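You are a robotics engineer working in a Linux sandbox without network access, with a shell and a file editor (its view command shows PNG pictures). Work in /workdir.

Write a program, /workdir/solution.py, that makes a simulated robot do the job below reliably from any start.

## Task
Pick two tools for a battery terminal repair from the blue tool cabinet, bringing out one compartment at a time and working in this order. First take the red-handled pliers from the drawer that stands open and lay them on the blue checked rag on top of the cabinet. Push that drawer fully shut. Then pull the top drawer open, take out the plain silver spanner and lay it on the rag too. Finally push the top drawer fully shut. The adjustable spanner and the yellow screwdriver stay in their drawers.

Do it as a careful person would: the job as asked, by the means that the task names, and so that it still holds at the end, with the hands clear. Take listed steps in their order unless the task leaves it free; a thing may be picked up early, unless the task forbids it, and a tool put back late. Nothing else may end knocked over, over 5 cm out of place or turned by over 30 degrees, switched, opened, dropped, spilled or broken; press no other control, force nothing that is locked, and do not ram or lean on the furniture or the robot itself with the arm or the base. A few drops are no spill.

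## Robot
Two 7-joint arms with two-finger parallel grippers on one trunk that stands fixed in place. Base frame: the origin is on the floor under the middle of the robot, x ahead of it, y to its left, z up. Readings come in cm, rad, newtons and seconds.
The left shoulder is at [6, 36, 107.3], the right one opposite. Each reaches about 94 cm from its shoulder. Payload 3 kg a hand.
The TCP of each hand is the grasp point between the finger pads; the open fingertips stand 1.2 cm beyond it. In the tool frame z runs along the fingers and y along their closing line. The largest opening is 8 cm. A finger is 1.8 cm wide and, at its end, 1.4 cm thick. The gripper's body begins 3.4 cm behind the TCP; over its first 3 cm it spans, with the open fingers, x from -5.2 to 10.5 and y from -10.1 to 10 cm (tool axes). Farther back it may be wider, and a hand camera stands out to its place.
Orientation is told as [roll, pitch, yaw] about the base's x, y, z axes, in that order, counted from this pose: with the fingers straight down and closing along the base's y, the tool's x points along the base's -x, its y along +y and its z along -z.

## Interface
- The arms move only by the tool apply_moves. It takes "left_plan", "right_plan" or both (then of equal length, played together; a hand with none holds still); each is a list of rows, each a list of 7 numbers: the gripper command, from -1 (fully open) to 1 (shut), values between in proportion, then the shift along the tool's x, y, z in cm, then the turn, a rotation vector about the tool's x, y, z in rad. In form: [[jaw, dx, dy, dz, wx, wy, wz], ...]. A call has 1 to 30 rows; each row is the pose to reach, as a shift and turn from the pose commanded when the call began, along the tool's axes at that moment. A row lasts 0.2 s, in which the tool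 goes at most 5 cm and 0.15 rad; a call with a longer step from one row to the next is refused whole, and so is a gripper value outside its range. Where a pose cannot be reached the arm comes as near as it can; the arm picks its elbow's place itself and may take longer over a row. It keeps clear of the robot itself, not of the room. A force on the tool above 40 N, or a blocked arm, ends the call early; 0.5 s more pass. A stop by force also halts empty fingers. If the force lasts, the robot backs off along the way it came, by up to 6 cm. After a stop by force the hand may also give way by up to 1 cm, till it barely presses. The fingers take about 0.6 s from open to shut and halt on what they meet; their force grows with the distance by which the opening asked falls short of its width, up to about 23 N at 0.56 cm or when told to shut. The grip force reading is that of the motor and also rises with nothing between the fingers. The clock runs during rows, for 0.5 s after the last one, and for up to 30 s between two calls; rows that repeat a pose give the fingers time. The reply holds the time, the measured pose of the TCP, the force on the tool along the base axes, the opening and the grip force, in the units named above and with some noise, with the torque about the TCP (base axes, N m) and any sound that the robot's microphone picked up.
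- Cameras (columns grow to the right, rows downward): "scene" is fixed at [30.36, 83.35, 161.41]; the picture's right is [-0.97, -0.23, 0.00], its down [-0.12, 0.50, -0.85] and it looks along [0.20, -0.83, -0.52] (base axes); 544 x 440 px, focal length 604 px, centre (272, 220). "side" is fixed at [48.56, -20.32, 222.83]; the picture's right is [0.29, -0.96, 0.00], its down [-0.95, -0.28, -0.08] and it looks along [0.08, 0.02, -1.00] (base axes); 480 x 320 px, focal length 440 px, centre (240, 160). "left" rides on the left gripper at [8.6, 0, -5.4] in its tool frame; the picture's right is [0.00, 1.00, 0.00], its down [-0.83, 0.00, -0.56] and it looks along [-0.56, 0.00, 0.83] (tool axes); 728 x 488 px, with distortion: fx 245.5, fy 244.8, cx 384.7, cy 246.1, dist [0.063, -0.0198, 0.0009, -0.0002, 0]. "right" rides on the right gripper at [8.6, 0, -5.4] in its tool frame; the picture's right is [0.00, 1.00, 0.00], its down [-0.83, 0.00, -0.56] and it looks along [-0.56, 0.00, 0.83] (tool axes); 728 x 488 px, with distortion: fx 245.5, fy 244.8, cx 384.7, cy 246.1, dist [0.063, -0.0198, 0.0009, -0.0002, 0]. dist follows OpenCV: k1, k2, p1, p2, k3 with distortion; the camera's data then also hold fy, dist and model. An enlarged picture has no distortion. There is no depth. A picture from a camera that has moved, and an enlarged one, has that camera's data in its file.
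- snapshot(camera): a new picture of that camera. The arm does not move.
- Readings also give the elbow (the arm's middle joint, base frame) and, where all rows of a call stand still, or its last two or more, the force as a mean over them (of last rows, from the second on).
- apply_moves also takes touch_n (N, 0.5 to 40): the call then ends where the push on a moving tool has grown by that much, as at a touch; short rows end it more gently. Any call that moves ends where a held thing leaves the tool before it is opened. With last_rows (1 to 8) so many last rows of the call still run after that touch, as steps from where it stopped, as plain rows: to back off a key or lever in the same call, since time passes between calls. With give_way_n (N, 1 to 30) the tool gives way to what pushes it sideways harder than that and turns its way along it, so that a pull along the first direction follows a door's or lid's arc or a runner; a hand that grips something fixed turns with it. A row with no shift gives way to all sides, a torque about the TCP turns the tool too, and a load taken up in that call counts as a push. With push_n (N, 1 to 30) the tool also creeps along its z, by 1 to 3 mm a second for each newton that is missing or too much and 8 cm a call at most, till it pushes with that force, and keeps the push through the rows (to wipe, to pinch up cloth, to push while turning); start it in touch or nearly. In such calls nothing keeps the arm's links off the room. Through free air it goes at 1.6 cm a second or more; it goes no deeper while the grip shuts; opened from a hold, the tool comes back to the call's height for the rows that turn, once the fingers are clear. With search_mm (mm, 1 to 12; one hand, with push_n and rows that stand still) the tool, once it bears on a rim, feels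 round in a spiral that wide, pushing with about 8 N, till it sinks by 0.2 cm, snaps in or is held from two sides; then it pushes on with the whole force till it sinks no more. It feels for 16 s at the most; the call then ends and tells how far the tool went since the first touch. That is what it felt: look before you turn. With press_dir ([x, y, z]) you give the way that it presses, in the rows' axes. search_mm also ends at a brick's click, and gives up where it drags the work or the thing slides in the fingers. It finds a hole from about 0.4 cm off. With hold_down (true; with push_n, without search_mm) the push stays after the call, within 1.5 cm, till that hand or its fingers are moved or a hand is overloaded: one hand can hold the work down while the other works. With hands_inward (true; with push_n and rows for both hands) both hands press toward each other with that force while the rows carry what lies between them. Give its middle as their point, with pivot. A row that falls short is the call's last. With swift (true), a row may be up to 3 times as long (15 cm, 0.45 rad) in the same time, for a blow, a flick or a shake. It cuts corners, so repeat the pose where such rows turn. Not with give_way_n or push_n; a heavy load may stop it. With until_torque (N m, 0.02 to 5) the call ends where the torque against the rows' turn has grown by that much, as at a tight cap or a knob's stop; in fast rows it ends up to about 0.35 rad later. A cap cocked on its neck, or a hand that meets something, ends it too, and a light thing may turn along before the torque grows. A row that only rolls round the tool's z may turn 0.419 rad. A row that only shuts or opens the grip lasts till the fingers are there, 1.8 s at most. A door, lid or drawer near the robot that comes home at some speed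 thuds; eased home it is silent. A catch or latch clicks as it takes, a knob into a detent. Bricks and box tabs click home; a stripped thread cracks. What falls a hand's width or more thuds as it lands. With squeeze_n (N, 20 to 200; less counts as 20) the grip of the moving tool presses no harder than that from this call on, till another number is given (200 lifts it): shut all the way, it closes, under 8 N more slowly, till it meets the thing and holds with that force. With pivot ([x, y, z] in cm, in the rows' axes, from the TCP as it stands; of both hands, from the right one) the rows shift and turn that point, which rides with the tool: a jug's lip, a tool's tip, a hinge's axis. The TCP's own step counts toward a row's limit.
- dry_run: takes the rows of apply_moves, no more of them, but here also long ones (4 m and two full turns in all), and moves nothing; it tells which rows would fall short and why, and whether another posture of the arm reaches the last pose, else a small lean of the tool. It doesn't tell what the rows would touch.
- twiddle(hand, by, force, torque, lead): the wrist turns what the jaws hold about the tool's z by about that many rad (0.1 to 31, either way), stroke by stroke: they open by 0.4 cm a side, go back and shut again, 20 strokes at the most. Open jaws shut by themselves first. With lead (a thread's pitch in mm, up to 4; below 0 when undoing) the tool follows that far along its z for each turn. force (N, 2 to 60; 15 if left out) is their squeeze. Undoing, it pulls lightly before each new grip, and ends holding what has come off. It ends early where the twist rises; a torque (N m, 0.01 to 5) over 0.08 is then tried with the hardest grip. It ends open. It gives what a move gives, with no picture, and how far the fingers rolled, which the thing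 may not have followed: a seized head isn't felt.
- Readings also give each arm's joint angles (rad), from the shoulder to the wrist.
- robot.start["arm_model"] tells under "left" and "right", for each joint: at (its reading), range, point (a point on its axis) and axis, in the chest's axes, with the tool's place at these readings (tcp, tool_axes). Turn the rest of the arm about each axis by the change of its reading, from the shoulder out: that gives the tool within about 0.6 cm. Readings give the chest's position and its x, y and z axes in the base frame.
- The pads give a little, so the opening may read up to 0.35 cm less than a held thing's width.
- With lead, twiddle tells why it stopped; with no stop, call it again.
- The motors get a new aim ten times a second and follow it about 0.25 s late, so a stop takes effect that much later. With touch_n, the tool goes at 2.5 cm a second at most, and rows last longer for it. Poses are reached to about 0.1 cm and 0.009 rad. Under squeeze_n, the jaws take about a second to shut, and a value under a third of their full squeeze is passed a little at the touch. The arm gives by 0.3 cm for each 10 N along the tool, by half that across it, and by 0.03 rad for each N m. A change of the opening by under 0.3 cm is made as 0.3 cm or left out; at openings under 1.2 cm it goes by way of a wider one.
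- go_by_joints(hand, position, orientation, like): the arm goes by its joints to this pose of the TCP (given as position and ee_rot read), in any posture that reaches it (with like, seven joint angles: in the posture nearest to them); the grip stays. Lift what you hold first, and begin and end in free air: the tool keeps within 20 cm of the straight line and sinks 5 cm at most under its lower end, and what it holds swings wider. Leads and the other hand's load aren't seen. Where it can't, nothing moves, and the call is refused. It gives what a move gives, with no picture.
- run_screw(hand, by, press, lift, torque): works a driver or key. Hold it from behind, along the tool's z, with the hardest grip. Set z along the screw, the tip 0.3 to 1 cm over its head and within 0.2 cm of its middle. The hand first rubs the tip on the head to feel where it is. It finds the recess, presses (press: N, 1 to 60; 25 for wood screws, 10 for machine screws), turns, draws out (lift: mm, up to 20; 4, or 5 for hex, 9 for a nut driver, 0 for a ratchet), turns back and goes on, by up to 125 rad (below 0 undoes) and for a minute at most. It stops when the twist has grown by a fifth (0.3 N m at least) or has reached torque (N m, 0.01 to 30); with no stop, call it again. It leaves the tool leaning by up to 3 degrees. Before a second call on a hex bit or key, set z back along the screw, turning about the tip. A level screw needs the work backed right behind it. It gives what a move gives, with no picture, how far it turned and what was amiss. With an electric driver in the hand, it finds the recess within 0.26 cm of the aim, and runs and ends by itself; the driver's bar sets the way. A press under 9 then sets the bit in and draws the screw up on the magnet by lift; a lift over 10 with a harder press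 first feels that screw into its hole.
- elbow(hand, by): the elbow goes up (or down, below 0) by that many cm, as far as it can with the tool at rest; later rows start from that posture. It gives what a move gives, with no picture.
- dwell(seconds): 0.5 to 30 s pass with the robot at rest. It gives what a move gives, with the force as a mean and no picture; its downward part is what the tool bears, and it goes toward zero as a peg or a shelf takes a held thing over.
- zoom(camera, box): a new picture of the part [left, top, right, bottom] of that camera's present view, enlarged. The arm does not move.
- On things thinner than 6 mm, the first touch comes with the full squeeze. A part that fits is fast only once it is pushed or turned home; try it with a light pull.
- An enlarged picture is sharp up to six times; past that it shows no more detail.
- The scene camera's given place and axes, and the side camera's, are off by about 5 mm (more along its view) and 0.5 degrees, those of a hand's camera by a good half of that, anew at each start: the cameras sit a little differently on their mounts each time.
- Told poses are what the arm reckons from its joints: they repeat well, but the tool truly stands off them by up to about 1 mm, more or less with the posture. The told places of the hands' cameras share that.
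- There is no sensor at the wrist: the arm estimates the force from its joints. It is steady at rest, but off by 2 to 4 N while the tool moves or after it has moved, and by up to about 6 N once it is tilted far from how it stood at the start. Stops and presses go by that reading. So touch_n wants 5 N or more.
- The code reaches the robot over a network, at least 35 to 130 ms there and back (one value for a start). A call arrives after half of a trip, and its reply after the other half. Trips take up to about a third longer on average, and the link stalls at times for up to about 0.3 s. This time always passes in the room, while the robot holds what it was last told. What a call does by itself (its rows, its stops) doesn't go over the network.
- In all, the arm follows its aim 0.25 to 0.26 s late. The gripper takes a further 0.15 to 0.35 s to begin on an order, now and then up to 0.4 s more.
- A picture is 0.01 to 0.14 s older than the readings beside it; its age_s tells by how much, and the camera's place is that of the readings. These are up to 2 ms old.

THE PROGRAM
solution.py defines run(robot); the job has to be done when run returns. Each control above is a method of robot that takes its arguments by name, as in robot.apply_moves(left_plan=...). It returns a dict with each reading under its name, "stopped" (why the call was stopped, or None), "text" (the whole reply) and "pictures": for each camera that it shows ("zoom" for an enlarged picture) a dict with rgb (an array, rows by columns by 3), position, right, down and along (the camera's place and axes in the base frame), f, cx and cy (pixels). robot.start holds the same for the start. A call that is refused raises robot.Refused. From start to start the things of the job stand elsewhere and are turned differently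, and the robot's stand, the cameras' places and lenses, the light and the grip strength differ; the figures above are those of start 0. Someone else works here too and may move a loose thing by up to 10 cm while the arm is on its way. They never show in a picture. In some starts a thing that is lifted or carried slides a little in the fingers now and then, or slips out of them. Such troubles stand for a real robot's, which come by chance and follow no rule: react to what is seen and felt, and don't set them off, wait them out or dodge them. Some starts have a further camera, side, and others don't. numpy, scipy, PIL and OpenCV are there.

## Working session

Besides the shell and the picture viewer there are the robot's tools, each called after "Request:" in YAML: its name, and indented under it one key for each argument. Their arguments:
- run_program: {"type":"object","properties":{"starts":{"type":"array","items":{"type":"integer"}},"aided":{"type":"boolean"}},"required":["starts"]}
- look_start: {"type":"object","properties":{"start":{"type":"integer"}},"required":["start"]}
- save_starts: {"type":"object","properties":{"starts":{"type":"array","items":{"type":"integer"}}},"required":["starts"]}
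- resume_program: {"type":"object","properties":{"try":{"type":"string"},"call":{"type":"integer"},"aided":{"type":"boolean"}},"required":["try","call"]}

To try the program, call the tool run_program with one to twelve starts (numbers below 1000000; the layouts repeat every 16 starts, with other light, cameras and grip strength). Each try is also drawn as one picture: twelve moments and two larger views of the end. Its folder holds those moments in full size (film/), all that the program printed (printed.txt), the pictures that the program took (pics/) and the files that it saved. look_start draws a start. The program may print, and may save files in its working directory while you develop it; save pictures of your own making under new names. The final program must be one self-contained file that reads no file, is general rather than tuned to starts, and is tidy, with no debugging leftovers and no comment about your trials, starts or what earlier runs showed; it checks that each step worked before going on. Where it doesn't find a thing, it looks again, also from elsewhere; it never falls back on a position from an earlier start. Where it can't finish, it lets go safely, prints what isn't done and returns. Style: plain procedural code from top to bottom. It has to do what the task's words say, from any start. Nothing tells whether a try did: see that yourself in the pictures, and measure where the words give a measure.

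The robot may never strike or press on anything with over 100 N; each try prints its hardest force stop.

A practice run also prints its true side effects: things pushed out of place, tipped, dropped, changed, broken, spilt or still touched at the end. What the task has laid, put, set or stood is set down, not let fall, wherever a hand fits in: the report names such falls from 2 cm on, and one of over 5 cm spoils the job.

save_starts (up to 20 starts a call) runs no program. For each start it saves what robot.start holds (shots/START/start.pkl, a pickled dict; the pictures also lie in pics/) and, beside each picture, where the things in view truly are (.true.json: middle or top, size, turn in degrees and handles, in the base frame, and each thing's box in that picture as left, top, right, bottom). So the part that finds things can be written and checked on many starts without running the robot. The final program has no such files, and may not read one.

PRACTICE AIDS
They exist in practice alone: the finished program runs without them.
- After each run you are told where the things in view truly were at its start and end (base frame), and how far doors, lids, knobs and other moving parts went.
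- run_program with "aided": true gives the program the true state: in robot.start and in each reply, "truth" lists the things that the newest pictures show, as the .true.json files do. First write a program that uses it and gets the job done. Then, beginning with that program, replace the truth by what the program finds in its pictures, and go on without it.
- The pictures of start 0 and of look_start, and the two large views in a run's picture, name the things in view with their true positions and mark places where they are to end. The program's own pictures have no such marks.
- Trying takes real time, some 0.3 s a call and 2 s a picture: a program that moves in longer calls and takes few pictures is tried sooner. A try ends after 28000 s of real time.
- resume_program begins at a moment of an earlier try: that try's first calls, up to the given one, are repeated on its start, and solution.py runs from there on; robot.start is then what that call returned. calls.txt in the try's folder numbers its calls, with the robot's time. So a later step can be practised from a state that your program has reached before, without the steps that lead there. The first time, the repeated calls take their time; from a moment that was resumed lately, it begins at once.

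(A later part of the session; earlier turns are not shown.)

```bash
cd /workdir && cat src/1_model.py src/2_see.py
```

```text
"""Bring the pliers and the spanner from the tool cabinet onto the rag, one drawer at a time.

Lengths are in cm and angles in rad. Once the cabinet is found, all places are in its own frame:
x runs into the cabinet, y to the left and z up, from the floor under the middle of a shut handle.
The dict `job` carries the robot, its last readings and all that has been seen so far.
"""
from functools import partial
from itertools import product

import cv2
import numpy as np
from scipy.optimize import least_squares
from scipy.spatial.transform import Rotation

# The cabinet. Drawer 0 is the top one and drawer 1 the one under it.
LIP_X, FRONT_X, BACK_X, HALF_WIDTH = -0.2, 3.2, 49.0, 34.0
MAT_Z, RAG_Z, RIM_Z, RIM = 95.9, 96.45, 96.9, 0.82
HANDLE_Z, FLOOR_Z = (92.85, 82.05), (83.75, 72.95)
HANDLE_HALF, LIP_HEIGHT, PANEL, DRAWER_HALF, WIDE_OPEN = 29.1, 2.6, 1.6, 29.4, 37.1
DRAWER_NAME = ("top drawer", "second drawer")
TOP = "top of the cabinet"
EDGE_X = {0: FRONT_X, 1: LIP_X, TOP: np.inf}
RAG_HALF = 12.0

# Each tool in its own frame, u along it and v to either side. "paint" lists strokes (u0, v0, u1, v1,
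# radius) by colour; "grips" lists (u, width there, doubt), the doubt growing with the distance from the
# balance point; "rakes" lists places (u, v) of the TCP at which one or both open fingers, in line with
# the tool, get behind it; "spreads" are the angles by which each half may stand open round the joint.
TOOLS = {
    "pliers": dict(
        half=(8.7, 2.7), height=1.7, opening=8.0, spreads=(0, 0.12, 0.24),
        grips=[(0.3, 4.7, 0), (-1.8, 5.1, 0.3), (-4.0, 5.4, 2), (4.8, 2.5, 3), (-6.5, 5.4, 4)],
        rakes=[(0, 4.0), (-2.5, 4.0), (10, 2.6), (-9, 0)],
        paint=dict(red=[(-7.8, 2.05, -3.5, 2.05, 0.65), (-3.5, 2.05, 1.0, 1.55, 0.65)],
                   steel=[(4.2, 0, 7.6, 0, 1.15)])),
    "spanner": dict(
        half=(8.8, 1.5), height=1.0, opening=5.0, spreads=(0,),
        grips=[(0.3, 1.3, 0), (-2.0, 1.2, 0.3), (2.5, 1.4, 0.3), (-4.2, 1.2, 2), (4.2, 1.5, 2),
               (-7.2, 2.6, 5), (7.2, 2.6, 5)],
        rakes=[(0, 2.1), (-1.5, 2.1), (1.5, 2.2), (-10.3, 2.1), (10.3, 2.2)],
        paint=dict(steel=[(-6.4, 0, 3.0, 0, 0.6), (3.0, 0, 6.2, 0, 0.75),
                          (6.9, 0.8, 8.1, 1.0, 0.5), (-7.2, 0.7, -8.1, 0.7, 0.25)])),
    "adjustable spanner": dict(
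        half=(10.4, 2.8), height=1.6, spreads=(0,),
        paint=dict(steel=[(-9.4, 0, 4.0, 0, 1.0), (6.2, 0, 7.5, 0, 2.4)])),
    "screwdriver": dict(
        half=(10.7, 1.8), height=3.2, spreads=(0,),
        paint=dict(yellow=[(-10.0, 0, -10.0, 0.9, 0.7), (-1.3, 0, -1.3, 0.2, 1.25)],
                   steel=[(0.5, 0, 8.8, 0, 0.3)])),
}
JOINT_U = 3.7
STAYS_IN = ("screwdriver", "adjustable spanner")

# The robot. Boxes are (x0, x1, y0, y1, z0, z1); those of its stand are in the base frame.
HANDS = ("right", "left")
DOWN = np.diag([-1.0, 1.0, -1.0])
STAND = np.array([(-23, 18, -53, 53, 0, 74), (-18, -10, -4, 4, 0, 200),
                  (-9, 14, 28, 44, 74, 114), (-9, 14, -44, -28, 74, 114)], float)
ARM_LENGTH, WRIST_BACK, WRIST_SIDE = 71.7, 20.7, 8.8
ARM_BALLS = 10
CAMERA_AT = np.array([8.7, 0.0, -5.4])
CAMERA_SLANT = 0.597
FULL_WIDTH = 8.0
LIKELY_POSTURES = (-1.5, -1.0, -1.2, 1.0, -2.2, 0.6, -3.3), (1.5, 1.0, 1.2, 2.7, 2.2, 2.8, 1.8)
QUARTERS = np.arange(4) * np.pi / 2
LEANS = [(tilt, 0) for tilt in (0, 0.18, 0.33)] + [(tilt, np.pi) for tilt in (0, 0.2, 0.35, 0.47, 0.58)]
CARRY_HEIGHT = 3.5
STOPOVER = 6.0
GOOD_FIT = 0.35
LEAST_GAP = 0.3
SHUT_WITHIN = 0.9


# ---------------------------------------------------------------- geometry

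def turn(axis, angle):
    """Rotation matrices about a unit axis, one for each angle."""
    k = np.cross(np.eye(3), axis)
    angle = np.asarray(angle, float)[..., None, None]
    return np.eye(3) + np.sin(angle) * k + (1 - np.cos(angle)) * (k @ k)


def yawed(angle):
    return turn((0, 0, 1), angle)


def wrap(angle):
    return (angle + np.pi) % (2 * np.pi) - np.pi


def attitude(heading, tilt, spin):
    """Tool axes with the fingers tilted from straight down toward a heading and spun about their own line.
    The camera trails with no spin and leads with half a turn."""
    return Rotation.from_euler("zyz", (spin, -tilt, heading)).as_matrix() @ DOWN


def station(position, axes):
    """A pose as one array: the tool's three axes and then the TCP, as columns."""
    return np.column_stack([axes, position])


def shifted(pose, shift):
    return station(pose[:, 3] + shift, pose[:, :3])


def steps_between(start, end, length, angle):
    """Even steps from one pose up to another, of at most this length and angle; also for stacks of poses."""
    shift = end[..., 3:] - start[..., 3:]
    twist = Rotation.from_matrix(end[..., :3] @ np.swapaxes(start[..., :3], -1, -2)).as_rotvec()
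    count = int(max(np.linalg.norm(shift, axis=-2).max() / length, np.linalg.norm(twist, axis=-1).max() / angle)) + 1
    return [np.concatenate([Rotation.from_rotvec(twist * part).as_matrix() @ start[..., :3],
                            start[..., 3:] + shift * part], -1) for part in np.arange(1, count + 1) / count]


def leading_tip(axes, way):
    """From the TCP to the spot of the shut fingertips that stands out most along a direction."""
    return axes @ ((0.9, 1.3, 1.2) * np.clip(8 * (np.asarray(way, float) @ axes), (-1, -1, 1), 1))


def outline(name, place):
    """Points (x, y) round a tool that lies at a place (x, y, yaw, spread)."""
    u, v = TOOLS[name]["half"]
    points = np.array(list(product(np.linspace(-u, u, 7), (-v, v))))
    return place[:2] + points @ yawed(place[2])[:2, :2].T


def inside(points, place, half):
    """By how much points lie inside a rectangle of these half sides at a place (x, y, yaw)."""
    return np.min(half - abs((points[..., :2] - place[:2]) @ yawed(place[2])[:2, :2]), -1)


def to_base(job, points):
    return np.asarray(points, float) @ job["axes"].T + job["origin"]


def to_cabinet(job, points):
    return (np.asarray(points, float) - job["origin"]) @ job["axes"]


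def surface(where):
    return RAG_Z if where == TOP else FLOOR_Z[where]


def drawer_front(job, drawer):
    """The x of the inner face of a drawer's front."""
    return FRONT_X + PANEL - job["opened"][drawer]


def room_boxes(opened):
    """The cabinet with its drawers out by these lengths, the two walls and the bench with its things."""
    boxes = [(FRONT_X, BACK_X, -HALF_WIDTH, HALF_WIDTH, HANDLE_Z[0], MAT_Z),
             (FRONT_X, FRONT_X + RIM, -HALF_WIDTH, HALF_WIDTH, HANDLE_Z[0], RIM_Z),
             (FRONT_X, BACK_X, DRAWER_HALF, HALF_WIDTH, 0, RIM_Z),
             (FRONT_X, BACK_X, -HALF_WIDTH, -DRAWER_HALF, 0, RIM_Z),
             (LIP_X, BACK_X, -HALF_WIDTH, HALF_WIDTH, 0, FLOOR_Z[1] - 1.4),
             (-150, 70, -70, -45, 0, 250), (50.5, 70, -70, 150, 0, 250),
             (-45, 50, 43, 150, 0, 80), (-5, 50, 48, 150, 0, 105)]
    for out, high, floor in zip(opened, HANDLE_Z, FLOOR_Z):
        front, low = FRONT_X - out, floor - 1.3
        boxes += [(LIP_X - out, front, -HANDLE_HALF, HANDLE_HALF, high - LIP_HEIGHT, high),
                  (front, front + PANEL, -31.3, 31.3, low, high + 0.1),
                  (front, 5, DRAWER_HALF, 30.5, low, high - 2.1),
                  (front, 5, -30.5, -DRAWER_HALF, low, high - 2.1),
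                  (front, front + 41, -30, 30, low, floor)]
    return np.array(boxes, float)


def obstacles(job, opened):
    """The room's boxes, and a row of small ones over each tool that is to be left alone."""
    boxes = list(room_boxes(opened))
    for name, (where, place) in job["lying"].items():
        (u, v), floor = TOOLS[name]["half"], surface(where)
        for along in np.linspace(v - u, u - v, 7):
            x, y = place[0] + along * np.cos(place[2]), place[1] + along * np.sin(place[2])
            boxes.append((x - v, x + v, y - v, y + v, floor, floor + TOOLS[name]["height"] + 0.6))
    return np.array(boxes)


def box_gap(points, boxes):
    """Distance of each point from the nearest box, below zero inside one."""
    x, y, z = np.moveaxis(points, -1, 0).astype(np.float32)
    gap = np.full(x.shape, 99, np.float32)
    for x0, x1, y0, y1, z0, z1 in boxes.astype(np.float32):
        d = np.maximum(x0 - x, x - x1), np.maximum(y0 - y, y - y1), np.maximum(z0 - z, z - z1)
        outside = np.sqrt(sum(np.maximum(k, 0) ** 2 for k in d))
        gap = np.minimum(gap, outside + np.minimum(np.maximum(np.maximum(d[0], d[1]), d[2]), 0))
    return gap


def ball_gap(points, balls):
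    """Distance of each point from the nearest of the balls (x, y, z, radius)."""
    gap = np.full(points.shape[:-1], 99.0)
    for ball in balls:
        gap = np.minimum(gap, np.linalg.norm(points - ball[:3], axis=-1) - ball[3])
    return gap


# ---------------------------------------------------------------- the arm's model

def forward(job, hand, q):
    """TCP, tool axes, and a point and the axis of each joint, for each row of joint angles."""
    model = job["model"][hand]
    rot, shift = job["axes"].T[None], to_cabinet(job, job["chest"])[None]
    points, axes = [], []
    for j in range(7):
        axis, point = np.array(model["axis"][j]), np.array(model["point"][j])
        axis = axis / np.linalg.norm(axis)
        at = rot @ point + shift
        rot = rot @ turn(axis, q[:, j] - model["at"][j])
        shift = at - rot @ point
        points.append(rot @ point + shift)
        axes.append(rot @ axis)
    tool = rot @ Rotation.from_matrix(model["tool_axes"]).as_matrix()
    return rot @ model["tcp"] + shift, tool, np.stack(points, 1), np.stack(axes, 1)


def joint_range(job, hand):
    """The joints' limits, less a margin; the elbow also keeps short of full stretch."""
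    low, high = np.array(job["model"][hand]["range"]).T
    low[3] = 0.45
    return low + 0.13, high - 0.13


def inverse(job, hand, poses, q, steps):
    """Joint angles near q that reach the poses, and by how much each one misses."""
    low, high = joint_range(job, hand)
    for step in range(steps + 1):
        tcp, tool, points, hinges = forward(job, hand, q)
        twist = Rotation.from_matrix(poses[..., :3] @ tool.transpose(0, 2, 1)).as_rotvec()
        error = np.concatenate([(poses[..., 3] - tcp) / 30, twist], 1)[..., None]
        miss = 30 * np.linalg.norm(error, axis=(1, 2))
        if step == steps or miss.max() < 0.02:
            return q, miss
        jacobian = np.concatenate([np.cross(hinges, tcp[:, None] - points) / 30, hinges], 2)
        pull = (jacobian @ error)[..., 0]
        jacobian[((q <= low) & (pull < 0)) | ((q >= high) & (pull > 0))] = 0
        damped = jacobian.transpose(0, 2, 1) @ jacobian + 0.002 * np.eye(6)
        change = (jacobian @ np.linalg.solve(damped, error))[..., 0]
        q = np.clip(q + change / np.maximum(1, abs(change).max(1, keepdims=True) / 0.4), low, high)


def shoulder(job, hand):
    return to_cabinet(job, job["chest"] + job["model"][hand]["point"][1])


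def within_reach(job, hand, poses):
    """For each pose, whether the wrist would lie within the arm's length."""
    span = poses[..., 3] - WRIST_BACK * poses[..., 2] - shoulder(job, hand)
    along = np.sum(span * poses[..., 2], -1)
    across = np.sqrt(np.sum(span ** 2, -1) - along ** 2)
    return np.hypot(along, across - WRIST_SIDE) < ARM_LENGTH


def hand_balls(width):
    """Balls in the tool frame that cover wrist, gripper and camera. The fingers' ones come last and
    stop short of the tips, so that a touch that is meant does not count as a collision."""
    balls = [(x, y, -4.6, 1.2) for x in (-0.9, 0.9) for y in np.linspace(-8.9, 8.9, 9)]
    balls += [(0, y, -7.8, 2.8) for y in np.linspace(-7.5, 7.5, 5)] + [(0, y, -12.5, 3.5) for y in (-6.8, 6.8)]
    balls += [(-4.2, y, z, 1.25) for y in (-1, 1) for z in (-5.8, -6.9)] + [(9.3, 0, -6.5, 2.0), (6, 0, -8, 1.2)]
    balls += [(0, 0, z, 4.8) for z in (-14, -17.5, -21, -24.5)]
    balls += [(0, s * (width / 2 + out), z, 1.0) for out, z in ((1.6, -2.8), (0.9, -1.0)) for s in (-1, 1)]
    return np.array(balls, float)


def robot_balls(job, hand, q, carried):
    """Centres and radii of the balls that cover one arm's links and, after them, the carried ones."""
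    tcp, tool, points, hinges = forward(job, hand, q)
    root, upper, elbow, wrist = points[:, 1], points[:, 2], points[:, 3], points[:, 5]
    forearm = 38.4 * hinges[:, 4] * np.sign(np.sum(hinges[:, 4] * (wrist - elbow), 1, keepdims=True))
    links = [root + part * (upper - root) for part in (0.5, 0.8)]
    links += [elbow + side * hinges[:, 3] for side in (-6, 6)]
    links += [wrist - part * forearm for part in (0.85, 0.6)]
    links += [wrist - part * forearm + side * hinges[:, 5] for part in (0.3, 0) for side in (-6.5, 6.5)]
    centres = np.concatenate([np.stack(links, 1), tcp[:, None] + carried[..., :3] @ tool.transpose(0, 2, 1)], 1)
    return centres, np.r_[7, 7, 6.5, 6.5, 6.5, 6.5, 5, 5, 5.5, 5.5, carried[:, 3]]


def joints(job, hand):
    return np.array(job["now"][hand + "_joint angles"], float)


def hand_pose(job, hand):
    axes = Rotation.from_euler("xyz", job["now"][hand + "_ee_rot"]).as_matrix() @ DOWN
    return station(to_cabinet(job, job["now"][hand + "_position"]), job["axes"].T @ axes)


def standing_balls(job, hand):
    """The balls (x, y, z, radius) of an arm as it stands now, with its fingertips."""
    width = job["now"][hand + "_width"]
    tips = [(0, s * (width / 2 + 0.7), 0.3, 1.2) for s in (-1, 1)]
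    centres, radii = robot_balls(job, hand, joints(job, hand)[None], np.r_[hand_balls(width), tips])
    return np.c_[centres[0], radii]


def other(hand):
    return HANDS[1 - HANDS.index(hand)]


def clearance(job, hand, q, boxes, width):
    """For each posture, the room left round the hand, or round the links less a margin for them."""
    centres, radii = robot_balls(job, hand, q.reshape(-1, 7), hand_balls(width))
    gap = box_gap(centres, boxes) - radii
    gap[:, :ARM_BALLS] -= 1.5
    own = np.minimum(box_gap(to_base(job, centres[:, 4:]), STAND),
                     ball_gap(centres[:, 4:], standing_balls(job, other(hand))[np.r_[:ARM_BALLS, 28:45]]))
    upper_arm = np.linalg.norm(centres[:, ARM_BALLS:, None] - centres[:, None, :2], axis=-1).min(2) - 7
    own[:, ARM_BALLS - 4:] = np.minimum(own[:, ARM_BALLS - 4:], upper_arm)
    return np.minimum(gap.min(1), (own - radii[4:]).min(1) - 1.5).reshape(q.shape[:-1])


# ---------------------------------------------------------------- seeing

def project(view, points):
    """Pixels (column, row) of points, and whether each one lies in the picture."""
    x, y, depth = np.moveaxis((points - view["at"]) @ view["axes"], -1, 0)
    x, y = x / np.maximum(depth, 0.1), y / np.maximum(depth, 0.1)
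    k1, k2, p1, p2, k3 = view.get("dist", np.zeros(5))
    r = x * x + y * y
    stretch = 1 + r * (k1 + r * (k2 + r * k3))
    column = view["cx"] + view["f"] * (x * stretch + 2 * p1 * x * y + p2 * (r + 2 * x * x))
    row = view["cy"] + view.get("fy", view["f"]) * (y * stretch + p1 * (r + 2 * y * y) + 2 * p2 * x * y)
    rows, columns = view["rgb"].shape[:2]
    shown = (depth > 1) & (r < 3) & (column > 2) & (column < columns - 2) & (row > 2) & (row < rows - 2)
    return np.stack([column, row], -1) - 0.5, shown


def sample(image, pixels):
    pixels = np.clip(pixels, -1e4, 1e4).astype(np.float32)
    return cv2.remap(image, pixels[..., 0], pixels[..., 1], cv2.INTER_LINEAR)


def make_view(job, camera, picture):
    """A picture with its camera's corrected place in the cabinet's frame, and the arms as they stood."""
    axes = job["axes"].T @ np.array([picture["right"], picture["down"], picture["along"]], float).T
    at = to_cabinet(job, picture["position"])
    error = job["mount"].get(camera, np.zeros(6))
    balls = np.concatenate([standing_balls(job, hand) for hand in HANDS])
    balls = balls[np.linalg.norm(balls[:, :3] - at, axis=1) > balls[:, 3] + 2.8]
    return dict(picture, camera=camera, rgb=np.asarray(picture["rgb"], np.float32), balls=balls,
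                at=at + axes @ error[:3], axes=axes @ Rotation.from_rotvec(error[3:]).as_matrix())


def take_view(job, camera):
    return make_view(job, camera, job["robot"].snapshot(camera=camera)["pictures"][camera])


def in_sight(view, points, boxes):
    """Whether each point is in the picture and hidden neither by a box nor by an arm."""
    rays = (points - view["at"]).astype(np.float32)
    length = np.linalg.norm(rays, axis=-1)
    rays = rays / length[..., None] + 1e-9
    clear = project(view, points)[1]
    for box in boxes:
        a, b = (box[0::2] - view["at"]) / rays, (box[1::2] - view["at"]) / rays
        enter, leave = np.minimum(a, b).max(-1), np.maximum(a, b).min(-1)
        clear &= (enter > leave) | (leave < 0) | (enter > length - 0.3)
    for ball in view["balls"]:
        along = rays @ (ball[:3] - view["at"])
        beside = np.sum((ball[:3] - view["at"]) ** 2) - along ** 2
        clear &= (along < 0) | (along > length) | (beside > (ball[3] + 0.6) ** 2)
    return clear


def top_view(view, bounds, z, scale, boxes):
    """The picture laid out on a level plane, rows along x and columns along y, and what of it is seen."""
    x, y = np.meshgrid(np.arange(*bounds[:2], 1 / scale), np.arange(*bounds[2:], 1 / scale), indexing="ij")
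    points = np.stack([x, y, np.full(x.shape, z)], -1)
    return sample(view["rgb"], project(view, points)[0]), in_sight(view, points, boxes), points


def ramp(value, low, high):
    return np.clip((value - low) / (high - low), 0, 1)


def blueness(rgb):
    return (rgb[..., 2] - rgb[..., 0]) / (rgb[..., 2] + rgb[..., 0] + 30)


def match(layers, kernels_at, shapes, scale, bounds):
    """The place (x, y, angle, ...) at which the kernels of a shape best fit the layers, and the fit there."""
    best = (-np.inf, None)
    for shape in map(np.atleast_1d, shapes):
        fit = sum(cv2.filter2D(layer.astype(np.float32), -1, kernel.astype(np.float32), borderType=cv2.BORDER_CONSTANT)
                  for layer, kernel in zip(layers, kernels_at(*shape)))
        row, column = np.unravel_index(fit.argmax(), fit.shape)
        if fit[row, column] > best[0]:
            best = (float(fit[row, column]), np.r_[bounds[0] + row / scale, bounds[2] + column / scale, shape])
    return best[1], best[0]


def kernel_grid(reach, scale, angle):
    """The coordinates, along and across a turned shape, of a square kernel's cells."""
    steps = np.arange(-round(reach * scale), round(reach * scale) + 1) / scale
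    x, y = np.meshgrid(steps, steps, indexing="ij")
    return x * np.cos(angle) + y * np.sin(angle), y * np.cos(angle) - x * np.sin(angle)


def contrast_kernel(distance, band):
    """Weights that give a shape's inside less a band round it, from the signed distance to its outline."""
    within, around = ramp(distance, 0.1, -0.1), ramp(distance, 0.1, 0.3) * (distance < band)
    return within / within.sum() - around / around.sum()


def rough_cabinet(job, pictures):
    """The cabinet's (x, y, yaw) in the base frame from its dark top, its blue rim and the top handle."""
    bounds, middle = (-10, 160, -130, 130), (FRONT_X + BACK_X) / 2
    layers = [0, 0, 0]
    for camera, picture in pictures.items():
        view = make_view(job, camera, picture)
        rgb, seen, _ = top_view(view, bounds, RIM_Z, 1, [])
        blue, bright = ramp(blueness(rgb), 0.1, 0.25), ramp(rgb.mean(-1), 80, 120)
        layers[0] += seen * (np.maximum(1 - bright, blue) - 0.7)
        layers[1] += seen * blue * (1 - bright)
        rgb, seen, _ = top_view(view, bounds, HANDLE_Z[0], 1, [])
        layers[2] += seen * ramp(rgb.mean(-1), 60, 110)

    def kernels_at(angle):
        u, v = kernel_grid(42, 1, angle)
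        edge = np.maximum(abs(u) - (BACK_X - middle), abs(v) - HALF_WIDTH)
        mat, rim, within = edge < -2, ramp(abs(edge + 0.3), 1.5, 0.5), abs(edge + 3) < 1
        handle = np.maximum(abs(u + middle - 1) - 2, abs(v) - HANDLE_HALF) < 0
        return mat / mat.sum(), 2 * (rim / rim.sum() - within / within.sum()), 0.3 * handle / handle.sum()

    (x, y, yaw), _ = match(layers, kernels_at, np.radians(np.arange(-100, 101, 2)), 1, bounds)
    return np.array([x - middle * np.cos(yaw), y - middle * np.sin(yaw), yaw])


def rim_edges(at):
    """Points on the borders of the blue rim and of the top handle, as a camera at this place sees them,
    each with a step toward its blue side."""
    sides = [((-1, 0), -FRONT_X), ((1, 0), BACK_X), ((0, -1), HALF_WIDTH), ((0, 1), HALF_WIDTH)]
    points, steps = [], []
    for (nx, ny), far in sides:
        out = np.array([nx, ny, 0.0])
        line = np.outer(np.linspace(-28, 28, 24), (0, 1, 0)) if nx else np.outer(np.linspace(7, 44, 16), (1, 0, 0))
        borders = [(far - RIM, MAT_Z if at @ out < far - RIM else RIM_Z, 1)]
        if at @ out < far:
            borders.append((far, RIM_Z, -1))
        elif nx < 0:
            borders.append((far, HANDLE_Z[0], -1))
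        for offset, z, side in borders:
            points.append(line + offset * out + (0, 0, z))
            steps.append(np.tile(side * out, (len(line), 1)))
    return np.concatenate(points), np.concatenate(steps)


def measure_edges(view, search):
    """Rim points, the pixels at which their edges are found and the edges' normals in the picture."""
    points, steps = rim_edges(view["at"])
    pixels = project(view, points)[0]
    run = project(view, points + 0.1 * np.cross(steps, (0, 0, 1)))[0] - pixels
    normals = run[:, ::-1] * (1, -1) / (np.linalg.norm(run, axis=1, keepdims=True) + 1e-9)
    normals *= np.sign(np.sum(normals * (project(view, points + 0.1 * steps)[0] - pixels), 1))[:, None]
    offsets = np.arange(-search, search + 0.01, 0.2)
    lines = pixels[:, None] + normals[:, None] * offsets[:, None]
    rgb = cv2.GaussianBlur(view["rgb"], (0, 0), 0.7)
    blue = rgb[..., 2] - rgb[..., 0]
    rise = sample(blue, lines + 0.8 * normals[:, None]) - sample(blue, lines - 0.8 * normals[:, None])
    best = rise.argmax(1)
    good = (rise.max(1) > 7) & (best > 0) & (best < len(offsets) - 1) & in_sight(view, points, [])
    return points[good], lines[np.arange(len(best)), best][good], normals[good]


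def set_frame(job, place):
    job["origin"], job["axes"] = np.array([place[0], place[1], 0]), yawed(place[2])


def fit_cabinet(job, pictures):
    """Fits the cabinet's frame and each camera's small error to the pictures. Tells whether it held."""
    set_frame(job, np.zeros(3))
    job["mount"] = {}
    guess = np.r_[rough_cabinet(job, pictures), np.zeros(6 * len(pictures))]
    doubt = np.concatenate([np.repeat((0.3, 0.005) if camera in HANDS else (0.5, 0.009), 3) for camera in pictures])
    unit = np.r_[1, 1, 0.02, doubt]

    def adopt(values):
        set_frame(job, values[:3])
        job["mount"] = dict(zip(pictures, values[3:].reshape(-1, 6)))

    def misses(values):
        """Pixels by which the edges are missed if the cabinet and the cameras are shifted to these values."""
        result = []
        for view, edge, old, new in zip(views, edges, guess[3:].reshape(-1, 6), values[3:].reshape(-1, 6)):
            moved = dict(view, at=view["at"] + view["axes"] @ (new - old)[:3],
                         axes=view["axes"] @ Rotation.from_rotvec((new - old)[3:]).as_matrix())
            points = to_cabinet(job, edge[0] @ yawed(values[2]).T + (values[0], values[1], 0))
            result.append(np.sum((project(moved, points)[0] - edge[1]) * edge[2], 1))
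        return np.concatenate(result)

    for search in (12, 7, 4, 3):
        adopt(guess)
        views = [make_view(job, camera, picture) for camera, picture in pictures.items()]
        edges = [measure_edges(view, search) for view in views]
        if sum(len(edge[0]) for edge in edges) < 80:
            return False
        found = least_squares(lambda v: np.r_[np.arcsinh(2 * misses(v)) / 2, v[3:] / doubt], guess, x_scale=unit).x
        fitting = np.concatenate([edge[0] for edge in edges])[abs(misses(found)) < 1]
        guess = found
    adopt(guess)
    return len(fitting) > 80 and np.sum(abs(fitting[:, 1]) > 31) > 12 and np.sum(fitting[:, 0] < 5) > 20


def measure_drawer(job, views, drawer):
    """How far a drawer stands out, from the line where its bright handle meets the blue; None if unseen."""
    out = np.arange(-2.5, 39, 0.1)
    x, y = np.meshgrid(FRONT_X - out, np.linspace(-26, 26, 27), indexing="ij")
    line = np.stack([x, y, np.full(x.shape, HANDLE_Z[drawer])], -1)
    above = room_boxes((job["opened"][0], 0))
    above = above[above[:, 4] > HANDLE_Z[drawer] - 0.1]
    votes, count = 0, 0
    for view in views:
        handle, behind = (sample(view["rgb"], project(view, line + (step, 0, 0))[0]) for step in (-0.6, 0.6))
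        seen = in_sight(view, np.minimum(line + (0.4, 0, 0), (FRONT_X, 99, 99)), above)
        step = ramp(blueness(behind) - blueness(handle), 0, 0.3) * ramp(handle[..., 0] - behind[..., 0], 0, 40)
        votes, count = votes + np.sum(step * seen, 1), count + np.sum(seen, 1)
    fit = votes / np.maximum(count, 12)
    if fit.max() < 0.25:
        return None
    near = abs(out - out[np.argmax(fit > max(0.22, 0.45 * fit.max()))] - 0.6) < 1.5
    weight = np.maximum(fit - 0.5 * fit[near].max(), 0) * near
    return max(0.0, float(out @ weight / weight.sum()))


def find_rag(job, views):
    """Updates the rag's (x, y, yaw) from the views. Tells whether enough of it was seen."""
    bounds, layer, count = (FRONT_X + RIM + 0.4, BACK_X - RIM - 0.4, -31.8, 31.8), 0, 0
    for view in views:
        rgb, seen, _ = top_view(view, bounds, RAG_Z, 2, [])
        cloth = ramp(cv2.blur(rgb[..., 2], (3, 3)), 70, 100) * ramp(cv2.blur(blueness(rgb), (5, 5)), 0.03, 0.1)
        layer, count = layer + seen * (cloth - 0.5), count + seen

    def kernels_at(angle):
        u, v = kernel_grid(21, 2, angle)
        edge = np.maximum(abs(u), abs(v)) - RAG_HALF
        return [(ramp(edge, 0.3, -0.3) * 2 - 1) * (edge < 3) * 2 / np.sum(edge < 3)]

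    place, fit = match([layer / np.maximum(count, 1)], kernels_at, np.radians(np.arange(-45, 45, 3)), 2, bounds)
    if fit > 0.55:
        job["rag"] = place
    return fit > 0.55


def on_rag(job, points):
    return inside(points, job["rag"], RAG_HALF)


def colour_layers(rgb, seen, cloth):
    """How red, yellow and steel-like a surface looks, from -0.5 to 0.5, and 0 where it is not seen.
    `cloth` tells by how much each cell lies inside the rag, where steel is what is bright but not blue."""
    r, g, b = np.moveaxis(rgb, -1, 0)
    red = ramp((r - np.maximum(g, b)) / (r + 15), 0.15, 0.35)
    yellow = ramp((np.minimum(r, g) - b) / (r + 15), 0.15, 0.3)
    grey, bare = rgb.mean(-1), seen & (cloth < -1)
    ground = cv2.medianBlur(np.where(bare, grey, np.median(grey[bare]) if bare.any() else 50).astype(np.uint8), 33)
    steel = ramp((grey + 6) / (ground + 6.0), 1.15, 1.6)
    if bare.any() and np.any(seen & (cloth > 0)):
        weave = cv2.medianBlur(blueness(rgb), 3)
        weave -= np.median(weave[bare])
        plain = ramp(weave / max(0.05, np.median(weave[seen & (cloth > 0)])), 0.6, 0.3)
        steel = np.where(cloth > -4, cv2.morphologyEx(steel * plain, cv2.MORPH_OPEN, np.ones((3, 3))), steel)
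    steel = steel * (1 - np.maximum(red, yellow))
    return {colour: seen * (layer - 0.5) for colour, layer in dict(red=red, yellow=yellow, steel=steel).items()}


def find_tool(job, view, name, where):
    """A tool's place (x, y, yaw, spread) in a drawer or on the top, and how well it fits there, from 0 to 1."""
    tool, scale = TOOLS[name], 4
    if where == TOP:
        bounds = (FRONT_X + RIM + 0.3, BACK_X - RIM - 0.3, -32, 32)
    else:
        front = drawer_front(job, where)
        bounds = (front + 0.3, min(front + 39, 16), -DRAWER_HALF + 0.3, DRAWER_HALF - 0.3)
    walls = room_boxes(job["opened"]) + (-0.6, 0.6, -0.6, 0.6, 0, 0)
    rgb, seen, points = top_view(view, bounds, surface(where) + 0.6 * tool["height"], scale, walls)
    for beside, (spot, place) in job["lying"].items():
        if beside != name and spot == where:
            seen &= inside(points, place, TOOLS[beside]["half"]) < 0
    colours = colour_layers(rgb, seen, on_rag(job, points) if where == TOP else np.full(seen.shape, -9))
    layers = [colours[colour] for colour in tool["paint"]]
    shares = (1.0,) if len(layers) == 1 else (0.75, 0.25)

    def kernels_at(angle, spread):
        u, v = kernel_grid(tool["half"][0] + 2, scale, angle)
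        v = abs(v) - spread * abs(u - JOINT_U)
        kernels = []
        for share, strokes in zip(shares, tool["paint"].values()):
            distance = np.inf
            for u0, v0, u1, v1, radius in strokes:
                t = np.clip(((u - u0) * (u1 - u0) + (v - v0) * (v1 - v0)) / ((u1 - u0) ** 2 + (v1 - v0) ** 2), 0, 1)
                distance = np.minimum(distance, np.hypot(u - u0 - t * (u1 - u0), v - v0 - t * (v1 - v0)) - radius)
            kernels.append(share * contrast_kernel(distance, 1.3))
        return kernels

    place, _ = match(layers, kernels_at, product(np.radians(np.arange(0, 360, 4)), tool["spreads"]), scale, bounds)
    return match(layers, kernels_at, product(place[2] + np.radians(np.arange(-3, 4)), tool["spreads"]), scale, bounds)
```

```bash
cd /workdir && cat src/3_plan.py src/4_move.py
```

```text
# ---------------------------------------------------------------- planning

def rehearse(job, options, width, openings):
    """Follows the options' ways with the arm's model from several postures. Gives the least cost, its
    option and its first posture. `openings` tells how far the drawers stand out at each station."""
    hand, seeds = job["hand"], 8
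    low, high = joint_range(job, hand)
    ways = np.repeat([option["way"] for option in options], seeds, 0)
    q = job["dice"].uniform(*LIKELY_POSTURES, (len(ways), 7))
    q[::seeds] = joints(job, hand)
    first, miss = inverse(job, hand, ways[:, 0], q, 25)
    cost = np.repeat([option["cost"] for option in options], seeds) + 0.12 * abs(first - joints(job, hand)).sum(1)
    q, slack = first.copy(), np.full(len(ways), 9.0)
    gap = clearance(job, hand, q, obstacles(job, openings[0]), width) - 1.5
    alive = np.flatnonzero((miss < 0.1) & (gap > 0))
    for k in range(1, ways.shape[1]):
        if len(alive) == 0:
            break
        steps = steps_between(ways[:, k - 1], ways[:, k], 5, 0.25)
        for poses, opened in zip(steps, np.linspace(openings[k - 1], openings[k], len(steps) + 1)[1:]):
            new, miss = inverse(job, hand, poses[alive], q[alive], 6)
            swing = abs(new - q[alive])
            q[alive] = new
            cost[alive] += 0.12 * swing.sum(1) + np.maximum(swing.max(1) - 0.3, 0) * 4
            gap[alive] = np.minimum(gap[alive], clearance(job, hand, new, obstacles(job, opened), width))
            slack[alive] = np.minimum(slack[alive], np.minimum(new - low, high - new).min(1))
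            alive = alive[(miss < 0.15) & (gap[alive] > LEAST_GAP) & (swing.max(1) < 0.7)]
            if len(alive) == 0:
                break
    if len(alive) == 0:
        return np.inf, None, None
    cost += 2 * np.maximum(1.2 - gap, 0) + 4 * np.maximum(0.25 - slack, 0)
    best = alive[cost[alive].argmin()]
    return cost[best], options[best // seeds], first[best]


def choose(job, options, width, openings=None, chance=0):
    """The best option that the working arm can carry out, with its first posture; None if there is none."""
    if not options:
        return None
    ways, balls = np.array([option["way"] for option in options]), hand_balls(width)
    openings = openings or [job["opened"]] * ways.shape[1]
    fair = within_reach(job, job["hand"], ways).all(1)
    for k, opened in enumerate(openings):
        centres = ways[fair, k, None, :, 3] + balls[:, :3] @ ways[fair, k, :, :3].transpose(0, 2, 1)
        fair[fair] = np.all(box_gap(centres, obstacles(job, opened)) > balls[:, 3] + LEAST_GAP, 1)
    options = [dict(options[k], cost=options[k]["cost"] + chance * job["dice"].random()) for k in np.flatnonzero(fair)]
    options.sort(key=lambda option: option["cost"])
    least, chosen = np.inf, None
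    for first in range(0, len(options), 100):
        batch = options[first:first + 100]
        if batch[0]["cost"] + 2.5 > least:
            break
        cost, option, posture = rehearse(job, batch, width, openings)
        if cost < least:
            least, chosen = cost, dict(option, posture=posture, opening=width, total=cost)
    return chosen


def look_options(target, slant, side):
    """Poses from which the hand's camera looks at a point, best with this slant and from this side."""
    options = []
    for heading, lean, distance, spin in product(np.arange(-1.2, 1.21, 0.3), (-0.15, 0, 0.2, 0.4), (35, 42), (0, np.pi)):
        axes = attitude(heading, slant + lean - np.cos(spin) * CAMERA_SLANT, spin)
        camera = target - distance * attitude(heading, slant + lean, 0)[:, 2]
        cost = 2 * abs(heading - side) + 4 * abs(lean) + 0.1 * (distance - 35)
        options.append(dict(cost=cost, way=[station(camera - axes @ CAMERA_AT, axes)]))
    return options


def push_options(job, drawer, target):
    """Ways for the shut fingertips to move a drawer: in by its handle, or out from behind its front."""
    out = job["opened"][drawer]
    if target < out:
        way, face, tilts = 1, LIP_X, [(0.2, 0.7), (0.5, 0.8), (0.8, 0.8), (0.8, 1.2), (1.2, 1.2), (1.5, 1.5)]
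    else:
        way, face, tilts = -1, FRONT_X + PANEL, [(0, 0), (-0.25, -0.25)]
    options = []
    for y, heading, (tilt0, tilt1), spin in product(range(-20, 21, 8), np.arange(-0.9, 0.91, 0.3), tilts, QUARTERS):
        start, end = (station((face - x, y, HANDLE_Z[drawer] - 1.3) - leading_tip(axes, (way, 0, 0)), axes)
                      for x, axes in ((out, attitude(heading, tilt0, spin)), (target, attitude(heading, tilt1, spin))))
        near, off = shifted(start, (-2.5 * way, 0, 0)), shifted(end, (-4 * way, 0, 0))
        options.append(dict(cost=0.02 * abs(y) + 0.5 * abs(heading) + 0.5 * (tilt1 - tilt0), way=[
            shifted(near, (0, 0, 9)), near, start, end, off, shifted(off, (-4 * way, 0, 8))]))
    return options


def pull_options(job, target):
    """Ways to pinch the top drawer's handle from above and below, and to pull it out this far."""
    options = []
    for y, heading, spin in product(range(-20, 21, 5), np.arange(-0.45, 0.46, 0.15), QUARTERS[1::2]):
        axes = attitude(heading, np.pi / 2, spin)
        shut = np.array([FRONT_X - 0.5 - leading_tip(axes, (1, 0, 0))[0], y, HANDLE_Z[0] - 0.8])
        start, end = (station(shut - (x, 0, 0), axes) for x in (job["opened"][0], target))
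        off = shifted(end, (-5, 0, 0))
        options.append(dict(cost=0.02 * abs(y) + 2 * abs(heading), way=[
            shifted(start, (-8, 0, 0)), start, end, off, shifted(off, (0, 0, 10))]))
    return options


def resting_places(job, name):
    """Places (x, y, yaw) for a tool, each with a cost: side by side on the rag and pointing away from
    the arm, or as a stopover on the bare top."""
    away = job["rag"][:2] - shoulder(job, job["hand"])[:2]
    yaw = min(job["rag"][2] + QUARTERS, key=lambda angle: abs(wrap(angle - np.arctan2(away[1], away[0]))))
    along, across = yawed(yaw)[:2, :2].T
    across = across * np.sign(across @ away)
    others = [outline(tool, place) for tool, (where, place) in job["lying"].items() if where == TOP]
    places = []
    for depth, lane in product((-4.5, -3.4, -2.3, 0), np.arange(-8, 8.1, 1.5)):
        place = np.r_[job["rag"][:2] + depth * along + lane * across, yaw]
        margin = on_rag(job, outline(name, place)).min()
        cost = 0.12 * abs(lane - (4.5 if others else -5)) + 0.3 * max(2.5 - margin, 0) + 1.2 * max(0.8 - margin, 0)
        if margin > -1.5 and (others or abs(lane) > 1.5):
            places.append((cost, place))
    for y in range(-27, 28, 6):
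        place = np.array([FRONT_X + 12.5, y, 0])
        if on_rag(job, outline(name, place)).max() < -1.5:
            places.append((STOPOVER + 0.02 * abs(y - shoulder(job, job["hand"])[1]), place))
    return sorted((entry for entry in places if all(
        np.linalg.norm(outline(name, entry[1])[:, None] - points, axis=-1).min() > 3 for points in others)),
        key=lambda entry: entry[0])


def grips_at(name, place):
    """The grips (u, width, doubt) at which the tool, spread as it is, fits between the open fingers."""
    return [grip for grip in TOOLS[name]["grips"] if grip[1] + 2 * place[3] * abs(grip[0] - JOINT_U) < FULL_WIDTH - 1.2]


def grasp_at(place, floor, hold):
    """The pose of a hold on a tool that lies at a place, with the fingertips just off the surface."""
    axes = attitude(place[2] + hold["facing"], hold["tilt"], hold["spin"])
    spot = place[:2] + yawed(place[2])[:2, :2] @ (hold["u"], hold["v"])
    return station(np.r_[spot, floor + 0.1 - leading_tip(axes, (0, 0, -1))[2]], axes)


def way_down(where, grasp):
    """The stations of the hand's way down to a tool, round the edge over its drawer, by their names."""
    balls = hand_balls(FULL_WIDTH)
    near = shifted(grasp, (0, 0, 2.3))
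    ready = shifted(near, -6 * grasp[:, 2])
    ready[0, 3] = min(ready[0, 3], EDGE_X[where] - 2 - np.max(balls[:, :3] @ grasp[0, :3] + balls[:, 3]))
    return dict(entry=shifted(ready, (0, 0, max(RAG_Z - 3.5 - surface(where), 1))), ready=ready, near=near, grasp=grasp)


def carry_way(name, where, hold, goal, place):
    """The stations of a pick, a carry round the edge over the drawer and a set-down."""
    grasp, laid = grasp_at(place, surface(where), hold), grasp_at(goal - (0, 0, hold["facing"]), RAG_Z, hold)
    way, over = way_down(where, grasp), shifted(laid, (0, 0, CARRY_HEIGHT))
    balls = hand_balls(FULL_WIDTH)
    lead = max(np.max(balls[:, :3] @ grasp[0, :3] + balls[:, 3]) + grasp[0, 3], outline(name, place)[:, 0].max())
    back, rise = min(EDGE_X[where] - 2 - lead, 0), over[2, 3] - grasp[2, 3]
    high = shifted(grasp, (back, 0, rise))
    return dict(way, lifted=way["near"], clear=shifted(grasp, (back, 0, min(rise, 5))), high=high,
                turned=station(high[:, 3], laid[:, :3]), over=over, laid=laid, off=over,
                gone=shifted(over, -6 * laid[:, 2]))


def carry_options(job, name, where, place):
    """Ways to bring a tool to the rag, or to a stopover, with the hand leaning the same at both ends."""
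    goals, options = resting_places(job, name), []
    room_behind = np.inf if where == TOP else outline(name, place)[:, 0].min() - drawer_front(job, where)
    for (u, width, doubt), facing, (tilt, spin) in product(grips_at(name, place), (0, np.pi), LEANS):
        hold = dict(u=u, v=0, width=width, doubt=doubt, facing=facing, tilt=tilt, spin=spin)
        reached = [(cost, goal) for cost, goal in goals if within_reach(
            job, job["hand"], grasp_at(goal - (0, 0, facing), RAG_Z + CARRY_HEIGHT + 1, hold))]
        tried = [entry for entry in reached if entry[0] < STOPOVER][:8:2]
        for cost, goal in tried + [entry for entry in reached if entry[0] >= STOPOVER][:2]:
            plan = partial(carry_way, name, where, hold, goal)
            way = plan(place)
            if way["grasp"][0, 3] - way["clear"][0, 3] < max(room_behind - 0.5, 0.1):
                options.append(dict(cost=cost + doubt + 1.5 * tilt, hold=hold, plan=plan, way=list(way.values())))
    return options


def slide_way(where, hold, shift, place):
    way = way_down(where, grasp_at(place, surface(where), hold))
    moved = shifted(way["grasp"], (*shift, 0))
    return dict(way, moved=moved, off=shifted(moved, (0, 0, 3.5)))


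def cramping(job, name, where, start, shift):
    """The room that a hand lacks round a tool once that is shifted along its drawer's floor; inf if the
    tool would run into something on its way."""
    boxes = obstacles(job, job["opened"])
    path = outline(name, start) + np.linspace((0, 0), shift, 4)[:, None]
    gaps = box_gap(np.insert(path, 2, surface(where) + 1.5, -1), boxes).min(1)
    x, y = start[:2] + shift
    room = [x - drawer_front(job, where), EDGE_X[where] - x, DRAWER_HALF - abs(y)]
    room += [8.5 - inside(np.array([x, y]), place, TOOLS[beside]["half"])
             for beside, (spot, place) in job["lying"].items() if spot == where]
    return np.maximum(14 - np.array(room), 0).sum() if gaps.min() > min(gaps[0], 0.6) - 0.1 else np.inf


def slide_options(job, name, where, place):
    """Ways to slide a tool that lies too near a wall into the open: pinched wherever the fingers get at
    it, also off their middle, or raked sideways by the open fingers."""
    normal, moves = yawed(place[2])[:2, 1], []
    now = cramping(job, name, where, place, np.zeros(2))
    for (u, width, doubt), side in product(grips_at(name, place), (0, -1, 1)):
        v = side * max((FULL_WIDTH - width) / 2 - place[3] * abs(u - JOINT_U) - 0.8, 0)
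        ends = [(cramping(job, name, where, place, v * normal + shift) + 0.05 * np.hypot(*shift), shift)
                for shift in product((-10, -6, -3, 0, 3, 6), (-10, -6, -3, 0, 3, 6, 10))]
        moves += [(dict(u=u, v=v, width=width), 0, LEANS, shift, lack + 0.2 * doubt + 0.5 * abs(v))
                  for lack, shift in sorted(ends)[:6:2] if lack < now - 1]
    for (u, v), side, stroke in product(TOOLS[name]["rakes"], (-1, 1), (3, 6, 9)):
        lack = cramping(job, name, where, place, -side * stroke * normal)
        hold = dict(u=u, v=side * v * (1 + 2 * place[3]), width=0)
        if lack < now - 1:
            moves.append((hold, np.pi / 2, LEANS + [(0.43, 0)], -side * (stroke + 1) * normal, lack + 1 + 0.4 * abs(u)))
    options = []
    for hold, across, leans, shift, cost in moves:
        for facing, (tilt, spin) in product((across, across + np.pi), leans):
            plan = partial(slide_way, where, dict(hold, facing=facing, tilt=tilt, spin=spin), shift)
            options.append(dict(cost=cost + 1.5 * tilt, hold=hold, plan=plan, way=list(plan(place).values())))
    return options


# ---------------------------------------------------------------- moving

def jaw_for(width):
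    return float(np.clip(1 - 2 * width / FULL_WIDTH, -1, 1))


def play(job, start, poses, **settings):
    """Takes the working hand through poses that are reckoned from `start`. Tells whether it went unstopped."""
    for first in range(0, len(poses), 30):
        rows = [[job["jaw"], *((pose[:, 3] - start[:, 3]) @ start[:, :3]).tolist(),
                 *Rotation.from_matrix(start[:, :3].T @ pose[:, :3]).as_rotvec().tolist()]
                for pose in poses[first:first + 30]]
        job["now"] = job["robot"].apply_moves(**{job["hand"] + "_plan": rows}, **settings)
        if job["now"]["stopped"]:
            return False
        start = poses[first:first + 30][-1]
    return True


def glide(job, stations, pace=2.0, **settings):
    """Goes straight from station to station, `pace` cm a row. Tells whether the hand came to the last one."""
    poses = [hand_pose(job, job["hand"])]
    for target in stations:
        poses += steps_between(poses[-1], target, pace, 0.1)
    return play(job, poses[0], poses[1:] + poses[-1:], **settings) and distance_to(job, stations[-1]) < 1.5


def nudge(job, shift, pace, **settings):
    """Shifts the hand from where it was last told to be, so that a load on it does not add up."""
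    start = hand_pose(job, job["hand"])
    return play(job, start, steps_between(start, shifted(start, shift), pace, 0.1), **settings)


def set_jaws(job, width, **settings):
    job["jaw"] = jaw_for(width)
    start = hand_pose(job, job["hand"])
    return play(job, start, [start] * 6, **settings)


def distance_to(job, target):
    return np.linalg.norm(hand_pose(job, job["hand"])[:, 3] - target[:, 3])


def holds(job):
    """Whether the fingers, told to shut, are kept apart by something."""
    return job["jaw"] == 1 and job["now"][job["hand"] + "_width"] > 0.5


def travel(job, hand, goal):
    """Takes an arm through free air to a posture, by the shortest bend of its way that keeps clear."""
    start, width = joints(job, hand), job["now"][hand + "_width"]
    if abs(goal - start).max() < 0.02:
        return
    parts = np.linspace(0, 1, 25)[:, None]
    bends = job["dice"].normal(size=(300, 1, 7)) * np.linspace(0, 0.7, 300)[:, None, None]
    paths = np.clip(start + parts * (goal - start) + np.minimum(np.minimum(parts, 1 - parts) * 3, 1) * bends,
                    *(np.array(job["model"][hand]["range"]).T + ((0.05,), (-0.05,))))
    gaps = clearance(job, hand, paths, obstacles(job, job["opened"]), width)
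    wanted = np.minimum(np.minimum(gaps[0, 0] + 12 * parts, gaps[0, -1] + 12 * (1 - parts)) - 0.3, 3).T
    short = np.maximum(wanted - gaps, 0).max(1)
    best = np.argmin(np.linalg.norm(np.diff(paths, axis=1), axis=2).sum(1) + 3 * short)
    if short[best] > 1.5:
        raise RuntimeError("the arm has no free way")
    for leg in np.stack([paths[best, :-1:8], paths[best, 8::8]], 1) if best else [(start, goal)]:
        for q in np.linspace(*leg, int(abs(leg[1] - leg[0]).max() / 0.8) + 2)[1:]:
            tcp, axes, _, _ = forward(job, hand, q[None])
            job["now"] = job["robot"].go_by_joints(
                hand=hand, position=to_base(job, tcp[0]).tolist(), like=q.tolist(),
                orientation=Rotation.from_matrix(job["axes"] @ axes[0] @ DOWN).as_euler("xyz").tolist())
            if job["now"]["stopped"]:
                raise RuntimeError("the arm met something on its way")


def withdraw(job):
    """Takes the hand from wherever it was stopped, round the top handle, up into free air."""
    here = hand_pose(job, job["hand"])
    back = shifted(here, -4 * here[:, 2])
    if back[2, 3] < RIM_Z + 1 and here[0, 3] < 12:
        back = shifted(back, (min(LIP_X - 13 - back[0, 3], 0), 0, 1))
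    glide(job, [shifted(here, -4 * here[:, 2]), back, shifted(back, (0, 0, max(RIM_Z + 7 - back[2, 3], 0)))], touch_n=15)


def park(job, hand):
    """Folds an arm upright, turned well away from the cabinet and from the walls."""
    postures = np.array([(swing, -0.6, 0, 2.2, 0, 1.55, 0) for swing in np.arange(-0.9, 0.91, 0.15)])
    tcp = forward(job, hand, postures)[0]
    room = clearance(job, hand, postures, room_boxes((WIDE_OPEN, WIDE_OPEN)), FULL_WIDTH)
    apart = np.linalg.norm(tcp[:, :2] - (-10, 0), axis=1)
    travel(job, hand, postures[np.argmax(np.minimum(room, 5) + 0.1 * np.minimum(apart, 56) - 0.1 * abs(postures[:, 0]))])
```

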